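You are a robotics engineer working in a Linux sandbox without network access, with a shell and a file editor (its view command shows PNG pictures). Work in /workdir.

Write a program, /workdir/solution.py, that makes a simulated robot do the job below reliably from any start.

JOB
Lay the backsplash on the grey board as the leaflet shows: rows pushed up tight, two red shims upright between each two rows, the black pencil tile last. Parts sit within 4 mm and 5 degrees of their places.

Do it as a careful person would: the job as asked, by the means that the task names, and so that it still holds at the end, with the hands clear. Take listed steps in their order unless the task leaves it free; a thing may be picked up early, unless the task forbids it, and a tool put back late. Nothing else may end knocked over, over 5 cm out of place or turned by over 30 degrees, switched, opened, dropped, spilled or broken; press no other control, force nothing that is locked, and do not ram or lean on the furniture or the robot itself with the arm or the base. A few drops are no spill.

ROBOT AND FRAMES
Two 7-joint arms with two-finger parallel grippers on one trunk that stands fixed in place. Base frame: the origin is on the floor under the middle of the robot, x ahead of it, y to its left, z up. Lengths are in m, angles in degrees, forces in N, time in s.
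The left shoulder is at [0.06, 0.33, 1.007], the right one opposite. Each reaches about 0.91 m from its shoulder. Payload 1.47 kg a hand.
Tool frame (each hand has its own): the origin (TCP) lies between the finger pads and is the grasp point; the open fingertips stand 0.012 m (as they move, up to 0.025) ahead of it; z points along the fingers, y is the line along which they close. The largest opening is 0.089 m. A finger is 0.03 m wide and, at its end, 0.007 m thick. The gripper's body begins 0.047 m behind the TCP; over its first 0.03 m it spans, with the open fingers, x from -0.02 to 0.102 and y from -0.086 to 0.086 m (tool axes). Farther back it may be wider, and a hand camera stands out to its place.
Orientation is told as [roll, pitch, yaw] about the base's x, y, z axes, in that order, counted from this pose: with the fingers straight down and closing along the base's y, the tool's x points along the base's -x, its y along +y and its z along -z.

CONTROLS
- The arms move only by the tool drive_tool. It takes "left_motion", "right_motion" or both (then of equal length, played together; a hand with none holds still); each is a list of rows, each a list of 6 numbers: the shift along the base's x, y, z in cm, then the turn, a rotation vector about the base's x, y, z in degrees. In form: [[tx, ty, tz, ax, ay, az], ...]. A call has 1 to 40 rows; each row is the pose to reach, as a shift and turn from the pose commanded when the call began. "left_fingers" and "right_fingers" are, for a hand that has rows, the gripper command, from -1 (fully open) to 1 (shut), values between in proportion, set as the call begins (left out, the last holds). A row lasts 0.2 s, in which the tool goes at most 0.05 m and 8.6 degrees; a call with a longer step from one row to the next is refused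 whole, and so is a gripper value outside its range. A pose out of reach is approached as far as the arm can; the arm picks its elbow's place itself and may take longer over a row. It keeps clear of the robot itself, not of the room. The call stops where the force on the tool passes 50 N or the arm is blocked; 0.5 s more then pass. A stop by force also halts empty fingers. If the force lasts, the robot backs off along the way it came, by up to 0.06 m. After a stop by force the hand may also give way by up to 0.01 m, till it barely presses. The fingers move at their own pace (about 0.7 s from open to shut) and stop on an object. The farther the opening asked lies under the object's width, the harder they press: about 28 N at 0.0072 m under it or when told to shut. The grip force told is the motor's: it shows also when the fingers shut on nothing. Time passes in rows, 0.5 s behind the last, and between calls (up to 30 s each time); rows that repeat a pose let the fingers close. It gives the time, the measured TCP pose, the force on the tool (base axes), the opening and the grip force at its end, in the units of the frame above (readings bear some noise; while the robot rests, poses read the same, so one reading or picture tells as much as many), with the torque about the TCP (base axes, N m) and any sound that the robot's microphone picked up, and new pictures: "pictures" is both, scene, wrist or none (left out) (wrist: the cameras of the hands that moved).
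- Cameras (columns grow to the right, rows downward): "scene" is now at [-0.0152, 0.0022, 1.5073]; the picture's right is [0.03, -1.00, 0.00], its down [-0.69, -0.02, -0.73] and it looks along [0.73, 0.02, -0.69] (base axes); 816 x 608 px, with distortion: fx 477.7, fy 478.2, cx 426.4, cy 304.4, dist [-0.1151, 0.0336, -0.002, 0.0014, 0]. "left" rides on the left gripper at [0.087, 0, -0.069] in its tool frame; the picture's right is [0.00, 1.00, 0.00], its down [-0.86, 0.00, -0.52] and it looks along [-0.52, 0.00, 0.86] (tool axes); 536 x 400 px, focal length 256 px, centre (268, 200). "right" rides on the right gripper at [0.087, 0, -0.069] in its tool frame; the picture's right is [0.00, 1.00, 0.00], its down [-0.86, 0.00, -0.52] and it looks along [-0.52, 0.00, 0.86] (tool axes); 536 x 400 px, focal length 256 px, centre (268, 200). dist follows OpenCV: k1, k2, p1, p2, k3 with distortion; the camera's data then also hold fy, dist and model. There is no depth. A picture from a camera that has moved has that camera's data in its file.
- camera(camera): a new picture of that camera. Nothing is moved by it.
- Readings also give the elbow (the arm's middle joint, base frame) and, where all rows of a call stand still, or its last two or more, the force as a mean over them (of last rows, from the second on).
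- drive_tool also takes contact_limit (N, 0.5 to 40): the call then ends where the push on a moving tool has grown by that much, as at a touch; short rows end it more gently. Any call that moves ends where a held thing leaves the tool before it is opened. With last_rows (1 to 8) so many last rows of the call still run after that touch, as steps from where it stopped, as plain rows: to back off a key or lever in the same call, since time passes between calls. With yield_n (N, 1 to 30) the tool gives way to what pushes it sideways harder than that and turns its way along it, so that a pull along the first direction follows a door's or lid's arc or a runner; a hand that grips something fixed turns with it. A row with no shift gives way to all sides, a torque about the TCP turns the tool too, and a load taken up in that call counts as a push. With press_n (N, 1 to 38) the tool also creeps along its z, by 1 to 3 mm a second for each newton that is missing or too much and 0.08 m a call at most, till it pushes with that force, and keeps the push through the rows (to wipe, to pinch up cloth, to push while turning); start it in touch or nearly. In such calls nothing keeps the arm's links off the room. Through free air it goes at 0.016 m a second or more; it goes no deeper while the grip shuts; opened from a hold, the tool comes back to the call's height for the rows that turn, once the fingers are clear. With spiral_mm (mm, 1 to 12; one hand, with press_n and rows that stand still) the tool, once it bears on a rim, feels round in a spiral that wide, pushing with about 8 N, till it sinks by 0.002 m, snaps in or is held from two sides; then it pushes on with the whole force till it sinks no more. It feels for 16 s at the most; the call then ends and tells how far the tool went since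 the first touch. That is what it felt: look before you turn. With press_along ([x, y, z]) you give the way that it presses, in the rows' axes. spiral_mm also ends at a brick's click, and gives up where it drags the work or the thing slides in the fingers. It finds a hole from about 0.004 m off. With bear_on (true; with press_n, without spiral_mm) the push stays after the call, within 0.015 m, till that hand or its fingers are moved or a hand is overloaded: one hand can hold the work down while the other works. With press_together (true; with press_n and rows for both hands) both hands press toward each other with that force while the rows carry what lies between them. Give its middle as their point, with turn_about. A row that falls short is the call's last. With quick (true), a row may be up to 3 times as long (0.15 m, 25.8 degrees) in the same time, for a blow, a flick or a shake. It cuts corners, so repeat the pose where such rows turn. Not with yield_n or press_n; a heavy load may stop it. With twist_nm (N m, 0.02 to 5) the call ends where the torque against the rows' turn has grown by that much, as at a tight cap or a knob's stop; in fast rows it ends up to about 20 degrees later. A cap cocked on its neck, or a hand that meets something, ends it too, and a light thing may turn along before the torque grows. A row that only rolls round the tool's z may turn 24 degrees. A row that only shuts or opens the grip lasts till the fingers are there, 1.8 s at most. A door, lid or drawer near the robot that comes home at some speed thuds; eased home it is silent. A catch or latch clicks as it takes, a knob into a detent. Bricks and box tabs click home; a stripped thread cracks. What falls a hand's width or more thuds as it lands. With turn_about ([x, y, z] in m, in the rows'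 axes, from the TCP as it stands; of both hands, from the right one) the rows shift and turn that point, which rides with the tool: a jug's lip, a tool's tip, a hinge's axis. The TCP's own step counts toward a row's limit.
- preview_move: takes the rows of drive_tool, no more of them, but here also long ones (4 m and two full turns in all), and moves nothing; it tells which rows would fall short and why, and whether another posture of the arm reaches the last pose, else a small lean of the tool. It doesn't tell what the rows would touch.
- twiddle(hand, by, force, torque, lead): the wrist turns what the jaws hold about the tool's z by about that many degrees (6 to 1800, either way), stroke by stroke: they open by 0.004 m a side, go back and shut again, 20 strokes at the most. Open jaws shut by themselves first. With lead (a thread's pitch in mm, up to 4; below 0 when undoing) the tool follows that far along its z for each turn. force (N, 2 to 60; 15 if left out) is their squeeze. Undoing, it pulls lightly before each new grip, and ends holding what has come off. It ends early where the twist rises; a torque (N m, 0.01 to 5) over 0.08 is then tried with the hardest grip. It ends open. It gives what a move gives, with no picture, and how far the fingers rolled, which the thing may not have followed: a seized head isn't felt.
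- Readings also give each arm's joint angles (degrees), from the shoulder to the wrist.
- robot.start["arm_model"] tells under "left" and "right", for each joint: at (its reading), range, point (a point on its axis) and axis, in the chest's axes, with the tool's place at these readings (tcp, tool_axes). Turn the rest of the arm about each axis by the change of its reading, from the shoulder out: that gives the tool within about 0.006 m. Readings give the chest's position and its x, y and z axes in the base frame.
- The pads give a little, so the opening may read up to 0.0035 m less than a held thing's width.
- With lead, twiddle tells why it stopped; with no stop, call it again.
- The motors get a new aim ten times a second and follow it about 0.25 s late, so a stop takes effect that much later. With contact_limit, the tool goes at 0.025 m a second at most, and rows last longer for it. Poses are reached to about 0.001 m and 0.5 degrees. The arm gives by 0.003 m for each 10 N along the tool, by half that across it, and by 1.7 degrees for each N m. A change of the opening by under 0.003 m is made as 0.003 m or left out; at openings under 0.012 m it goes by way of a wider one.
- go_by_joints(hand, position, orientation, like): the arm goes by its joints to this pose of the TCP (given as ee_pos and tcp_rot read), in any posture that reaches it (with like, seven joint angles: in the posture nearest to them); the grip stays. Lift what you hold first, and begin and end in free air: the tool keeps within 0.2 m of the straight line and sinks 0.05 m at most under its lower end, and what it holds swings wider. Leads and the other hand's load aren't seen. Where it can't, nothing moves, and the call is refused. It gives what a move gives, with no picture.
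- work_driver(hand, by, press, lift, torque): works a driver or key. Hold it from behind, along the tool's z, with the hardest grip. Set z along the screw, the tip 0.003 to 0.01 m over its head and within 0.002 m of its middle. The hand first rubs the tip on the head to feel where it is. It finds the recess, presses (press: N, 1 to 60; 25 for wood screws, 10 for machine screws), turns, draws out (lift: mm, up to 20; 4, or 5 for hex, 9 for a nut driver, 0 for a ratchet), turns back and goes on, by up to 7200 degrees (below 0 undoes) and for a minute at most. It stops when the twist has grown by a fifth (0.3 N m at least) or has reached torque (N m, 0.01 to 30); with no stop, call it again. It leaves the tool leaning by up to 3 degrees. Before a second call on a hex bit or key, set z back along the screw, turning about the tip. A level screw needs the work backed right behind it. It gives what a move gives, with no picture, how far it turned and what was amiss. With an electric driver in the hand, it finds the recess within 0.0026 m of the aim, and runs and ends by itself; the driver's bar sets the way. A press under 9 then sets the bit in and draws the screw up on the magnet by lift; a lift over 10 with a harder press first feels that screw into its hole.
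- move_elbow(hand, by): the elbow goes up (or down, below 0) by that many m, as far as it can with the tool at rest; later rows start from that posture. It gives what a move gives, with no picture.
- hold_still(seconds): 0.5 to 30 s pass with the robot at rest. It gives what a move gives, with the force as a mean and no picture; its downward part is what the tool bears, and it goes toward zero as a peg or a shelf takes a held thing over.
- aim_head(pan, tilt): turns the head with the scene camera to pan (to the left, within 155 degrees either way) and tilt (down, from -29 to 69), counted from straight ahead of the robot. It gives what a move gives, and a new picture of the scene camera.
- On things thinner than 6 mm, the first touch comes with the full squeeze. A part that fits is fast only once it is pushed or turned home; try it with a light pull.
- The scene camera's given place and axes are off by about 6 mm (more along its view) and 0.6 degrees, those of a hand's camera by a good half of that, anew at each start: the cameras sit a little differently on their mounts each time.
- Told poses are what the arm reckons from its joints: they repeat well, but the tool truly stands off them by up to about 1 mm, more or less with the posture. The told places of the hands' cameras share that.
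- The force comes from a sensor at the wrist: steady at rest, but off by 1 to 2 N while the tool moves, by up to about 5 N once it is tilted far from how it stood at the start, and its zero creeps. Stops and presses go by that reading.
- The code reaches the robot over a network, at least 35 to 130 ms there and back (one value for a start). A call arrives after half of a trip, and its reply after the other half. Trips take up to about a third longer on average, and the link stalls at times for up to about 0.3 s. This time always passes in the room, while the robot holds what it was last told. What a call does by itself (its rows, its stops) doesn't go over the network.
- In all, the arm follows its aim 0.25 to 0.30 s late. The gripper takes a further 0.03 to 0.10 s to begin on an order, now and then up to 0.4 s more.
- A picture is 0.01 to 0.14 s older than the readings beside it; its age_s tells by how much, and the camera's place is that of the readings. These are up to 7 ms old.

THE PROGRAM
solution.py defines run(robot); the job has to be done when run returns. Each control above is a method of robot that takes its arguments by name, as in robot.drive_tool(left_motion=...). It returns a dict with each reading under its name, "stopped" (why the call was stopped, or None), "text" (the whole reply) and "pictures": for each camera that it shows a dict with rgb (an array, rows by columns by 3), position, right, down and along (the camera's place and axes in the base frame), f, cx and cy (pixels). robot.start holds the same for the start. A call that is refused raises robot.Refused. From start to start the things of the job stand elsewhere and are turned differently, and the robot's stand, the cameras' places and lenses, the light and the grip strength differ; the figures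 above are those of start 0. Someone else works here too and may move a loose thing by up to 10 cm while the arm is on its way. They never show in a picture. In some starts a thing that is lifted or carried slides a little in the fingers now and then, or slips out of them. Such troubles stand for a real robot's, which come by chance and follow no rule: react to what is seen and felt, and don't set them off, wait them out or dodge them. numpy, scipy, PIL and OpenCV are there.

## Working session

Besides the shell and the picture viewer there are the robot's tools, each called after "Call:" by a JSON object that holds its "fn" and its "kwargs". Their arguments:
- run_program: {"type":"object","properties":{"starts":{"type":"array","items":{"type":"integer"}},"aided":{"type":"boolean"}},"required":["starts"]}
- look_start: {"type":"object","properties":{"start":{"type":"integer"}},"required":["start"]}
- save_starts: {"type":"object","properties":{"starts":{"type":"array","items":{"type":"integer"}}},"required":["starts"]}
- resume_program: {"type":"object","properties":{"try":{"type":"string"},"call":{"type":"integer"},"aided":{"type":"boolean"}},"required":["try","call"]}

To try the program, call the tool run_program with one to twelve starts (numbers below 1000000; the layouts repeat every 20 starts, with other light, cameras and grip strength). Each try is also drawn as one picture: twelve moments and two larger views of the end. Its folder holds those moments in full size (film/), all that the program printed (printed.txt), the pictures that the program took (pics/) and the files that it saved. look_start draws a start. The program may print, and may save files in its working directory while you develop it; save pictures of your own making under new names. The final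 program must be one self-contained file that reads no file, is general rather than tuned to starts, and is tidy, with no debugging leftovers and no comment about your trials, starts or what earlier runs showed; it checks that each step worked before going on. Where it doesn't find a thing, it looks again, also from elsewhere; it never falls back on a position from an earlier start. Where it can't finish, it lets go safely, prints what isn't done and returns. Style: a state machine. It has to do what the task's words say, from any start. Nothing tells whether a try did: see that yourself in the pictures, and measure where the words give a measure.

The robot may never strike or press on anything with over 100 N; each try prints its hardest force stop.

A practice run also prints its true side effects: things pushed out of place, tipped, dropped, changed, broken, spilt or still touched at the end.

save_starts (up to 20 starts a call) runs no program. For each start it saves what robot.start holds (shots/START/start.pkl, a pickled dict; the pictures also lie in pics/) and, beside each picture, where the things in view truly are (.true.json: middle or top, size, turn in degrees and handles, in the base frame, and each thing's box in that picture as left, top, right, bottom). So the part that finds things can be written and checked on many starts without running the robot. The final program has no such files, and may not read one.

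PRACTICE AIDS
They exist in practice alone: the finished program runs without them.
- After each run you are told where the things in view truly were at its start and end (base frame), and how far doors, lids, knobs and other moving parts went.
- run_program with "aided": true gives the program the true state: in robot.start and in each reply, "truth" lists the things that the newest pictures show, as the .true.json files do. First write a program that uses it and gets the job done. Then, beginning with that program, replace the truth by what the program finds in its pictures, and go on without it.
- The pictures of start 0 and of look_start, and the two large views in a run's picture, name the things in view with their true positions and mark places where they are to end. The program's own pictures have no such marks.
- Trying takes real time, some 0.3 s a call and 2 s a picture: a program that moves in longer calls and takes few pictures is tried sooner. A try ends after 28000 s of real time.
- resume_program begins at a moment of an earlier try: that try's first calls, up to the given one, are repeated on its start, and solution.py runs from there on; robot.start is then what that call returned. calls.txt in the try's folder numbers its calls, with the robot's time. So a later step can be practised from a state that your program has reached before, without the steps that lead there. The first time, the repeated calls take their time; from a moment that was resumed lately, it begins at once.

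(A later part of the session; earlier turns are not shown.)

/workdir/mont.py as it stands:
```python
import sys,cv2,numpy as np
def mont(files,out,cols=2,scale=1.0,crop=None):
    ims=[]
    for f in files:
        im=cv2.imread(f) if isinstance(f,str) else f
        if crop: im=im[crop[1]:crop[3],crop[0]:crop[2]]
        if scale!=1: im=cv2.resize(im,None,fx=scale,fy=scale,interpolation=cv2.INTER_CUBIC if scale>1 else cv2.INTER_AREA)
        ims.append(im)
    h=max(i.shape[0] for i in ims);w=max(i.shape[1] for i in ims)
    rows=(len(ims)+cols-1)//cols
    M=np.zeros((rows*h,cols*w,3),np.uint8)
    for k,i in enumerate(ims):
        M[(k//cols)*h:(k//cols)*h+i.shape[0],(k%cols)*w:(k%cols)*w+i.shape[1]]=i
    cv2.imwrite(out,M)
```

View /workdir/start0/pics/000_scene.png

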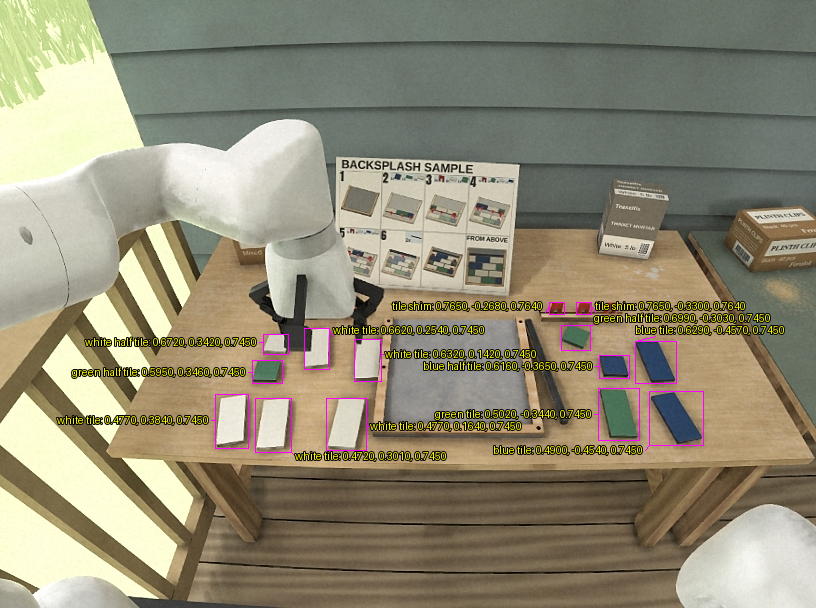

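```bash
cd /workdir && python3 -c "
from mont import mont
d='runs/006_start2/pics/'
mont([d+x+'.png' for x in ['005_right','006_right','010_right','038_right','042_right','043_right','056_right','060_right','061_right']],'v/a.png',3)
"; cat runs/006_start2/printed.txt | cut -c1-220 | head -90
```

```text
   3.6 l home [  0.3    0.42   1.02 180.     0.  ] err [-0.7  0.4  0. ] [-0.2 -0.   0. ] F [-0.2  0.3  0.3] w 0.0887 0.2 [-20 -45  -1 145   0  80 -20] 
   6.8 r home [  0.3   -0.42   1.02 180.     0.  ] err [-0.3  0.2 -0.1] [0.2 0.  0.2] F [ 0.1 -0.3 -0.3] w 0.0887 0.1 [-19 -45  -1 145   0  80 -20] 
   9.9 r go [  0.42  -0.33   0.95 180.    20.  ] err [-0.7  0.2 -0.5] [ 0.1  0.2 -0.2] F [ 0.  -0.2  0.1] w 0.0887 0.1 [-11 -36  11 158  11  38  -8] 
  13.2 r go [  0.42   0.01   0.93 180.    20.  ] err [-0.4  0.1 -0.1] [ 0.2  0.2 -0.1] F [-0.2  0.  -0.2] w 0.0887 0.1 [-32  -5  79 129 -15  39  58] 
dict_keys(['stopped', 'text', 'taken', 'truth', 'pictures'])
  14.8 r still [  0.42   0.01   0.93 180.    20.  ] err [-0.4 -0.2 -0.3] [ 0.2  0.2 -0.1] F [-0.2 -0.2 -0.1] w 0.0887 0.0 [-32  -5  79 129 -15  39  58] 
  19.0 r go [  0.44   0.01   0.93 270.    15.  ] err [ 0.3 -0.5  0.1] [ 0.2 -0.1  0.1] F [-0.1  0.   0. ] w 0.0887 0.0 [-15   6  54 122  10  45 -58] 
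  20.7 r go [  0.45  -0.05   0.84 270.     0.  ] err [ 0.3 -0.3  0. ] [0.2 0.1 0.1] F [-0.1  0.   0. ] w 0.0887 0.1 [ -7  17  44 124 -16  45 -43] 
  24.9 r go [  0.38  -0.09   0.83 180.     0.  ] err [0.2 0.1 0.2] [ 0.1 -0.2  0.1] F [-0.1  0.  -0.1] w 0.0887 0.2 [ -1   0  38 142   0  38  37] 
  29.1 r go [ 0.45  0.05  0.88 90.   10.  ] err [0.1 0.4 0.3] [-0.1  0.1 -0. ] F [-0.2 -0.1  0. ] w 0.0887 0.1 [ 22  28  30  97 -21  68 150] 
  30.2 r go [ 0.451  0.05   0.88  90.    10.   ] err [0.  0.2 0.4] [-0.1  0.1  0.1] F [-0.1 -0.1 -0.1] w 0.0887 0.1 [ 22  28  30  97 -21  68 150] 
  31.2 r go [ 0.4515  0.05    0.88   90.     10.    ] err [-0.6  0.2  0.4] [-0.1  0.1  0.1] F [ 0.1 -0.2 -0.2] w 0.0887 0.1 [ 22  28  30  97 -21  68 150] 
  32.3 r go [ 0.452  0.05   0.88  90.    10.   ] err [0.3 0.3 0.3] [-0.1  0.1  0.1] F [0. 0. 0.] w 0.0887 0.0 [ 22  28  30  97 -21  68 149] 
  33.3 r go [ 0.451  0.05   0.88  90.    10.   ] err [0.  0.2 0.6] [-0.1  0.1  0.1] F [0. 0. 0.] w 0.0887 0.1 [ 22  28  30  97 -21  68 150] 
  34.3 r go [ 0.4505  0.05    0.88   90.     10.    ] err [0.5 0.2 0.5] [-0.1  0.1  0.1] F [0.  0.1 0. ] w 0.0887 0.1 [ 22  28  30  97 -21  68 150] 
  35.5 r go [ 0.4525  0.05    0.88   90.     10.    ] err [-0.3  0.   0.3] [-0.1  0.1  0.1] F [ 0.  -0.1  0. ] w 0.0887 0.0 [ 22  28  30  97 -21  68 149] 
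  40.0 r go [  0.3   -0.42   1.02 180.     0.  ] err [-0.2 -0.5  0.2] [-0.1  0.1 -0.1] F [-0.1  0.  -0.1] w 0.0887 0.1 [  6 -48 -19 145 -14  82  -5] 
  42.0 l go [  0.42   0.33   0.95 180.    20.  ] err [-0.1 -0.5 -0.1] [ 0.1 -0.1  0. ] F [-0.4 -0.3  0.1] w 0.0887 0.1 [-11 -36  12 158  11  38  -8] 
  45.0 l go [  0.42   0.01   0.93 180.    20.  ] err [0.  0.  0.4] [ 0.1 -0.1  0. ] F [-0.3  0.3  0. ] w 0.0887 0.0 [-24 -11  69 133  -7  37  51] 
dict_keys(['stopped', 'text', 'taken', 'truth', 'pictures'])
  46.6 l still [  0.42   0.01   0.93 180.    20.  ] err [ 0.  -0.2  0.5] [ 0.1 -0.1  0. ] F [-0.4  0.2  0.1] w 0.0887 0.0 [-24 -11  69 133  -7  37  51] 
  50.9 l go [ 0.44  0.01  0.93 90.   15.  ] err [ 0.3  0.  -0.3] [-0.2 -0.1 -0.2] F [-0.1 -0.1  0.3] w 0.0887 0.0 [ -6   2  42 124  15  46 -64] 
  52.5 l go [ 0.45  0.07  0.84 90.    0.  ] err [-0.2 -0.1  0. ] [-0.2 -0.2 -0.1] F [-0.3  0.1  0.1] w 0.0887 0.1 [ -2  12  36 127 -11  43 -49] 
  56.8 l go [  0.38   0.11   0.83 180.     0.  ] err [ 0.   0.  -0.4] [-0.2 -0.2 -0. ] F [-0.2 -0.2  0.2] w 0.0887 0.1 [  3  -2  32 145   2  37  33] 
  61.0 l go [  0.45  -0.03   0.88 270.    10.  ] err [ 0.1  0.2 -0.3] [-0.3  0.1  0. ] F [-0.5  0.   0.1] w 0.0887 0.1 [ 20  24  29 102 -20  66 148] 
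  65.2 l go [  0.3    0.42   1.02 180.     0.  ] err [-0.3  0.5 -0.4] [-0.1 -0.2  0.1] F [-0.4  0.   0.1] w 0.0887 0.1 [  7 -49 -19 145 -14  82  -4] 
  67.9 r go [  0.35  -0.29   0.82 178.     0.  ] err [0.2 0.7 0.1] [-0.1  0.1 -0.1] F [-0.3 -0.1  0.1] w 0.07 0.1 [ 16 -19  -9 163  -5  36  14] 
     T {'name': 'green tile', 'centre': [0.35, -0.29, 0.745], 'size': [0.105, 0.05, 0.01], 'yaw': -2.0, 'tilt': 0, 'foot_top_z': [0.74, 0.75]}
     T {'name': 'blue half tile', 'centre': [0.47, -0.304, 0.745], 'size': [0.05, 0.05, 0.01], 'yaw': -7.0, 'tilt': 0, 'foot_top_z': [0.74, 0.75]}
     T {'name': 'blue tile', 'centre': [0.379, -0.408, 0.745], 'size': [0.105, 0.05, 0.01], 'yaw': -32.0, 'tilt': 0, 'foot_top_z': [0.74, 0.75]}
  69.1 r go [  0.35    -0.29     0.7639 178.       0.    ] err [-0.4  0.3 -0.1] [-0.1  0.1 -0.1] F [-0.3  0.1 -0.1] w 0.07 0.0 [ 17  -6 -10 165  -3  21  12] 
  71.0 r go [  0.35    -0.29     0.7639 178.       0.    ] err [-0.6  0.2 -0.1] [-0.1  0.1 -0.1] F [-0.1 -0.1  0.1] w 0.05 21.4 [ 17  -6 -10 165  -3  21  12] 
  72.2 r go [  0.35  -0.29   0.82 178.     0.  ] err [0.2 0.3 0.5] [-0.1  0.1 -0.1] F [-0.3  0.  -1. ] w 0.05 20.4 [ 16 -19  -9 163  -5  36  14] 
     T {'name': 'green tile', 'centre': [0.351, -0.29, 0.802], 'size': [0.105, 0.05, 0.01], 'yaw': -2.0, 'tilt': 0, 'foot_top_z': [0.797, 0.807]}
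  76.6 r go [  0.361   -0.0175   0.82   270.       0.    ] err [-0.2  0.1  0.3] [ 0.  -0.1  0.1] F [-0.5 -0.2 -1. ] w 0.05 20.0 [ 41   7   5 136  -1  37 -43] 
  77.9 r go [  0.361   -0.0175   0.78   270.       0.    ] err [-0.4 -0.2 -0.3] [ 0.  -0.1  0.1] F [-0.1  0.1 -1. ] w 0.05 21.2 [ 41  13   5 137  -2  31 -42] 
  80.4 r go [  0.361   -0.0175   0.7749 270.       0.    ] err [ 0.2 -0.1  0. ] [-0.  -0.1  0. ] F [ 0.  -0.1 -0.1] w 0.05 20.9 [ 44  14   2 136  -1  30 -43] stopped in row 10 (right hand): the force on the tool change
  82.0 r go [  0.361   -0.0175   0.7749 270.       0.    ] err [ 0.2 -0.1  0. ] [ 0.  -0.1  0.1] F [-0.2  0.   0. ] w 0.0564 0.0 [ 44  14   2 136  -1  30 -43] 
     T {'name': 'green tile', 'centre': [0.361, -0.017, 0.756], 'size': [0.105, 0.05, 0.01], 'yaw': 90.0, 'tilt': 0, 'foot_top_z': [0.751, 0.761]}
  83.2 r go [  0.361   -0.0175   0.82   270.       0.    ] err [ 0.6 -0.1  0.8] [ 0.  -0.2  0.1] F [-0.1  0.  -0.3] w 0.0564 0.1 [ 44   7   2 136  -1  37 -44] 
     T {'name': 'green tile', 'centre': [0.361, -0.017, 0.756], 'size': [0.105, 0.05, 0.01], 'yaw': 90.0, 'tilt': 0, 'foot_top_z': [0.751, 0.761]}
  87.5 r go [  0.408   -0.0175   0.82   180.       0.    ] err [ 0.1 -0.2  0. ] [-0.3 -0.1 -0.1] F [-0.3  0.  -0.2] w 0.0704 0.1 [ 48  13  -6 128   2  40  41] 
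  88.8 r go [  0.408   -0.0175   0.7731 180.       0.    ] err [-0.4 -0.1 -0.8] [-0.3  0.  -0.1] F [-0.1  0.  -0.3] w 0.0704 0.0 [ 48  19  -6 129   3  32  40] 
  94.2 r go [  0.386   -0.0175   0.7731 180.       0.    ] err [-0.1  0.2 -0.5] [-0.3  0.   0. ] F [-0.1  0.  -0.3] w 0.0704 0.1 [ 49  16  -5 132   2  31  42] 
     T {'name': 'green tile', 'centre': [0.345, -0.017, 0.756], 'size': [0.105, 0.05, 0.01], 'yaw': 90.0, 'tilt': 0, 'foot_top_z': [0.751, 0.761]}
  95.2 r go [  0.391   -0.0175   0.7731 180.       0.    ] err [ 0.3  0.4 -0.5] [-0.3 -0.1 -0.1] F [-0.3  0.1 -0.1] w 0.0704 0.1 [ 49  17  -5 132   2  32  42] 
  96.5 r go [  0.391   -0.0175   0.83   180.       0.    ] err [0.3 0.  0. ] [-0.3 -0.1 -0. ] F [-0.2  0.1 -0.4] w 0.0704 0.1 [ 49   9  -5 130   1  40  43] 
     T {'name': 'green tile', 'centre': [0.345, -0.017, 0.756], 'size': [0.105, 0.05, 0.01], 'yaw': 90.0, 'tilt': 0, 'foot_top_z': [0.751, 0.761]}
 100.7 r go [  0.615  -0.218   0.84  270.      0.   ] err [ 0.9  0.  -0.5] [-0.1 -0.3 -0.1] F [-0.3  0.1 -0.1] w 0.0196 0.1 [ 16  26  -5 104   3  50 -80] 
     T {'name': 'tile shim', 'centre': [0.615, -0.218, 0.764], 'size': [0.026, 0.004, 0.04], 'yaw': -90.0, 'tilt': 0, 'foot_top_z': [0.744, 0.784]}
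     T {'name': 'tile shim', 'centre': [0.615, -0.28, 0.764], 'size': [0.026, 0.004, 0.04], 'yaw': -90.0, 'tilt': 0, 'foot_top_z': [0.744, 0.784]}
 101.9 r go [  0.615   -0.218    0.7904 270.       0.    ] err [-0.2 -0.3 -0.2] [-0.1 -0.3 -0.1] F [-0.3  0.  -0.2] w 0.0196 0.1 [ 16  31  -5 105   3  44 -81] 
 103.6 r go [  0.615   -0.218    0.7904 270.       0.    ] err [-0.2 -0.2 -0.2] [-0.1 -0.3 -0.1] F [-0.4 -0.1 -0.1] w 0.0044 19.2 [ 16  31  -5 105   3  44 -81] 
 104.8 r go [  0.615  -0.218   0.84  270.      0.   ] err [0.2 0.2 0.1] [-0.1 -0.3 -0.1] F [-0.2  0.  -0.1] w 0.0044 19.5 [ 16  26  -5 104   2  50 -80] 
     T {'name': 'tile shim', 'centre': [0.615, -0.218, 0.814], 'size': [0.026, 0.004, 0.04], 'yaw': -90.0, 'tilt': 1, 'foot_top_z': [0.794, 0.834]}
 107.8 r go [  0.378   -0.0175   0.84   270.       0.    ] err [ 0.1 -0.5  0.1] [-0.  -0.3 -0.1] F [-0.4 -0.2 -0.2] w 0.0044 19.2 [ 37   6   8 132  -2  41 -44] 
 109.1 r go [  0.378   -0.0175   0.804  270.       0.    ] err [ 0.1  0.  -0.2] [-0.  -0.3 -0.1] F [-0.4  0.   0.1] w 0.0044 19.6 [ 37  11   8 134  -3  35 -43] 
 111.9 r go [  0.378   -0.0175   0.7971 270.       0.    ] err [ 0.9 -0.2  0. ] [-0.  -0.3 -0.1] F [-0.1  0.1  0.3] w 0.0044 19.0 [ 37  12   8 134  -3  34 -43] stopped in row 10 (right hand): the force on the tool change
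     T {'name': 'tile shim', 'centre': [0.378, -0.018, 0.771], 'size': [0.026, 0.004, 0.04], 'yaw': -90.0, 'tilt': 1, 'foot_top_z': [0.751, 0.791]}
 113.5 r go [  0.378   -0.0175   0.7971 270.       0.    ] err [ 1.  -0.2  0. ] [-0.  -0.3 -0.1] F [-0.1  0.   0. ] w 0.016 0.1 [ 37  12   8 134  -3  34 -43] 
     T {'name': 'tile shim', 'centre': [0.375, -0.018, 0.771], 'size': [0.026, 0.004, 0.04], 'yaw': -90.0, 'tilt': 9, 'foot_top_z': [0.751, 0.791]}
 114.8 r go [  0.378   -0.0175   0.84   270.       0.    ] err [0.4 0.4 0.3] [-0.  -0.3 -0.1] F [-0.4  0.   0. ] w 0.016 0.1 [ 36   6   8 132  -2  41 -44] 
     T {'name': 'tile shim', 'centre': [0.368, -0.018, 0.763], 'size': [0.026, 0.004, 0.04], 'yaw': -91.0, 'tilt': 90, 'foot_top_z': [0.761, 0.765]}
 119.0 r go [  0.378   -0.0175   0.83   180.       0.    ] err [0.1 0.3 0.2] [-0.1  0.1 -0.1] F [-0.4 -0.1 -0.1] w 0.0887 0.0 [ 41   8   3 132  -1  40  45] 
     T {'name': 'tile shim', 'centre': [0.368, -0.018, 0.763], 'size': [0.026, 0.004, 0.04], 'yaw': -91.0, 'tilt': 90, 'foot_top_z': [0.761, 0.765]}
 121.2 r go [  0.43  -0.2    0.9  180.    20.  ] err [ 0.  -0.6 -0.2] [-0.   0.2  0.1] F [-0.4  0.   0. ] w 0.0887 0.1 [ 27 -20  -7 156 -20  28  37] 
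     T {'name': 'white tile', 'centre': [0.361, 0.232, 0.745], 'size': [0.105, 0.05, 0.01], 'yaw': 10.0, 'tilt': 0, 'foot_top_z': [0.74, 0.75]}
     T {'name': 'green tile', 'centre': [0.345, -0.017, 0.756], 'size': [0.105, 0.05, 0.01], 'yaw': 90.0, 'tilt': 0, 'foot_top_z': [0.751, 0.761]}
     T {'name': 'blue half tile', 'centre': [0.47, -0.304, 0.745], 'size': [0.05, 0.05, 0.01], 'yaw': -7.0, 'tilt': 0, 'foot_top_z': [0.74, 0.75]}
     T {'name': 'green half tile', 'centre': [0.468, 0.391, 0.745], 'size': [0.05, 0.05, 0.01], 'yaw': -16.0, 'tilt': 0, 'foot_top_z': [0.74, 0.75]}
     T {'name': 'white tile', 'centre': [0.509, 0.312, 0.745], 'size': [0.105, 0.05, 0.01], 'yaw': 4.0, 'tilt': 0, 'foot_top_z': [0.74, 0.75]}
     T {'name': 'white tile', 'centre': [0.349, 0.418, 0.745], 'size': [0.105, 0.05, 0.01], 'yaw': 14.0, 'tilt': 0, 'foot_top_z': [0.74, 0.75]}
     T {'name': 'tile shim', 'centre': [0.615, 0.362, 0.764], 'size': [0.026, 0.004, 0.04], 'yaw': -90.0, 'tilt': 0, 'foot_top_z': [0.744, 0.784]}
     T {'name': 'tile shim', 'centre': [0.368, -0.018, 0.763], 'size': [0.026, 0.004, 0.04], 'yaw': -91.0, 'tilt': 90, 'foot_top_z': [0.761, 0.765]}
     T {'name': 'blue tile', 'centre': [0.514, -0.406, 0.745], 'size': [0.105, 0.05, 0.01], 'yaw': -14.0, 'tilt': 0, 'foot_top_z': [0.74, 0.75]}
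     T {'name': 'white tile', 'centre': [0.37, 0.313, 0.745], 'size': [0.105, 0.05, 0.01], 'yaw': -8.0, 'tilt': 0, 'foot_top_z': [0.74, 0.75]}
     T {'name': 'green half tile', 'centre': [0.55, -0.31, 0.745], 'size': [0.05, 0.05, 0.01], 'yaw': 12.0, 'tilt': 0, 'foot_top_z': [0.74, 0.75]}
     T {'name': 'tile shim', 'centre': [0.615, 0.3, 0.764], 'size': [0.026, 0.004, 0.04], 'yaw': -90.0, 'tilt': 0, 'foot_top_z': [0.744, 0.784]}
     T {'name': 'tile shim', 'centre': [0.615, -0.28, 0.764], 'size': [0.026, 0.004, 0.04], 'yaw': -90.0, 'tilt': 0, 'foot_top_z': [0.744, 0.784]}
     T {'name': 'white half tile', 'centre': [0.555, 0.384, 0.745], 'size': [0.05, 0.05, 0.01], 'yaw': -8.0, 'tilt': 0, 'foot_top_z': [0.74, 0.75]}
     T {'name': 'blue tile', 'centre': [0.379, -0.408, 0.745], 'size': [0.105, 0.05, 0.01], 'yaw': -32.0, 'tilt': 0, 'foot_top_z': [0.74, 0.75]}
     T {'name': 'white tile', 'centre': [0.533, 0.198, 0.745], 'size': [0.105, 0.05, 0.01], 'yaw': 0.0, 'tilt': 0, 'foot_top_z': [0.74, 0.75]}
 124.1 r go [  0.3   -0.42   1.02 180.     0.  ] err [-0.2  0.3  0.1] [-0.2 -0.1 -0. ] F [-0.2  0.   0. ] w 0.0887 0.1 [ 18 -52 -26 144 -21  85   3] 
 127.5 l go [  0.533   0.198   0.82  180.      0.   ] err [-0.4 -0.4 -0.8] [-0.2 -0.1  0.1] F [-0.7 -0.2  0.2] w 0.0 17.6 [ 23  16  -7 123   3  41  13] 
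     T {'name': 'white tile', 'centre': [0.533, 0.198, 0.745], 'size': [0.105, 0.05, 0.01], 'yaw': 0.0, 'tilt': 0, 'foot_top_z': [0.74, 0.75]}
 128.7 l go [  0.533   0.198   0.778 180.      0.   ] err [-0.9  0.  -0.7] [-0.2 -0.1  0.1] F [-0.5 -0.4  0.3] w 0.0 17.0 [ 22  21  -6 124   4  35  12] 
 130.7 l go [  0.533    0.198    0.7747 180.       0.    ] err [0.2 0.1 0. ] [-0.2 -0.1  0.1] F [-0.2 -0.3  0. ] w 0.0 17.1 [ 22  22  -6 124   4  34  12] stopped in row 7 (left hand): the force on the tool changed 
 133.5 l go [  0.533    0.218    0.7747 180.       0.    ] err [ 1.8 -2.3 -0.1] [-0.4 -0.3 -0. ] F [-0.3 -3.5  5.6] w 0.0 15.1 [ 20  21  -7 125   5  34  10] 
     T {'name': 'white tile', 'centre': [0.534, 0.215, 0.745], 'size': [0.105, 0.05, 0.01], 'yaw': 2.0, 'tilt': 0, 'foot_top_z': [0.74, 0.75]}
 134.7 l go [  0.533   0.218   0.82  180.      0.   ] err [ 0.   0.5 -3.6] [-0.2 -0.2  0.1] F [-0.4 -0.3  0.1] w 0.0 17.1 [ 20  16  -7 124   3  40  11] 
```

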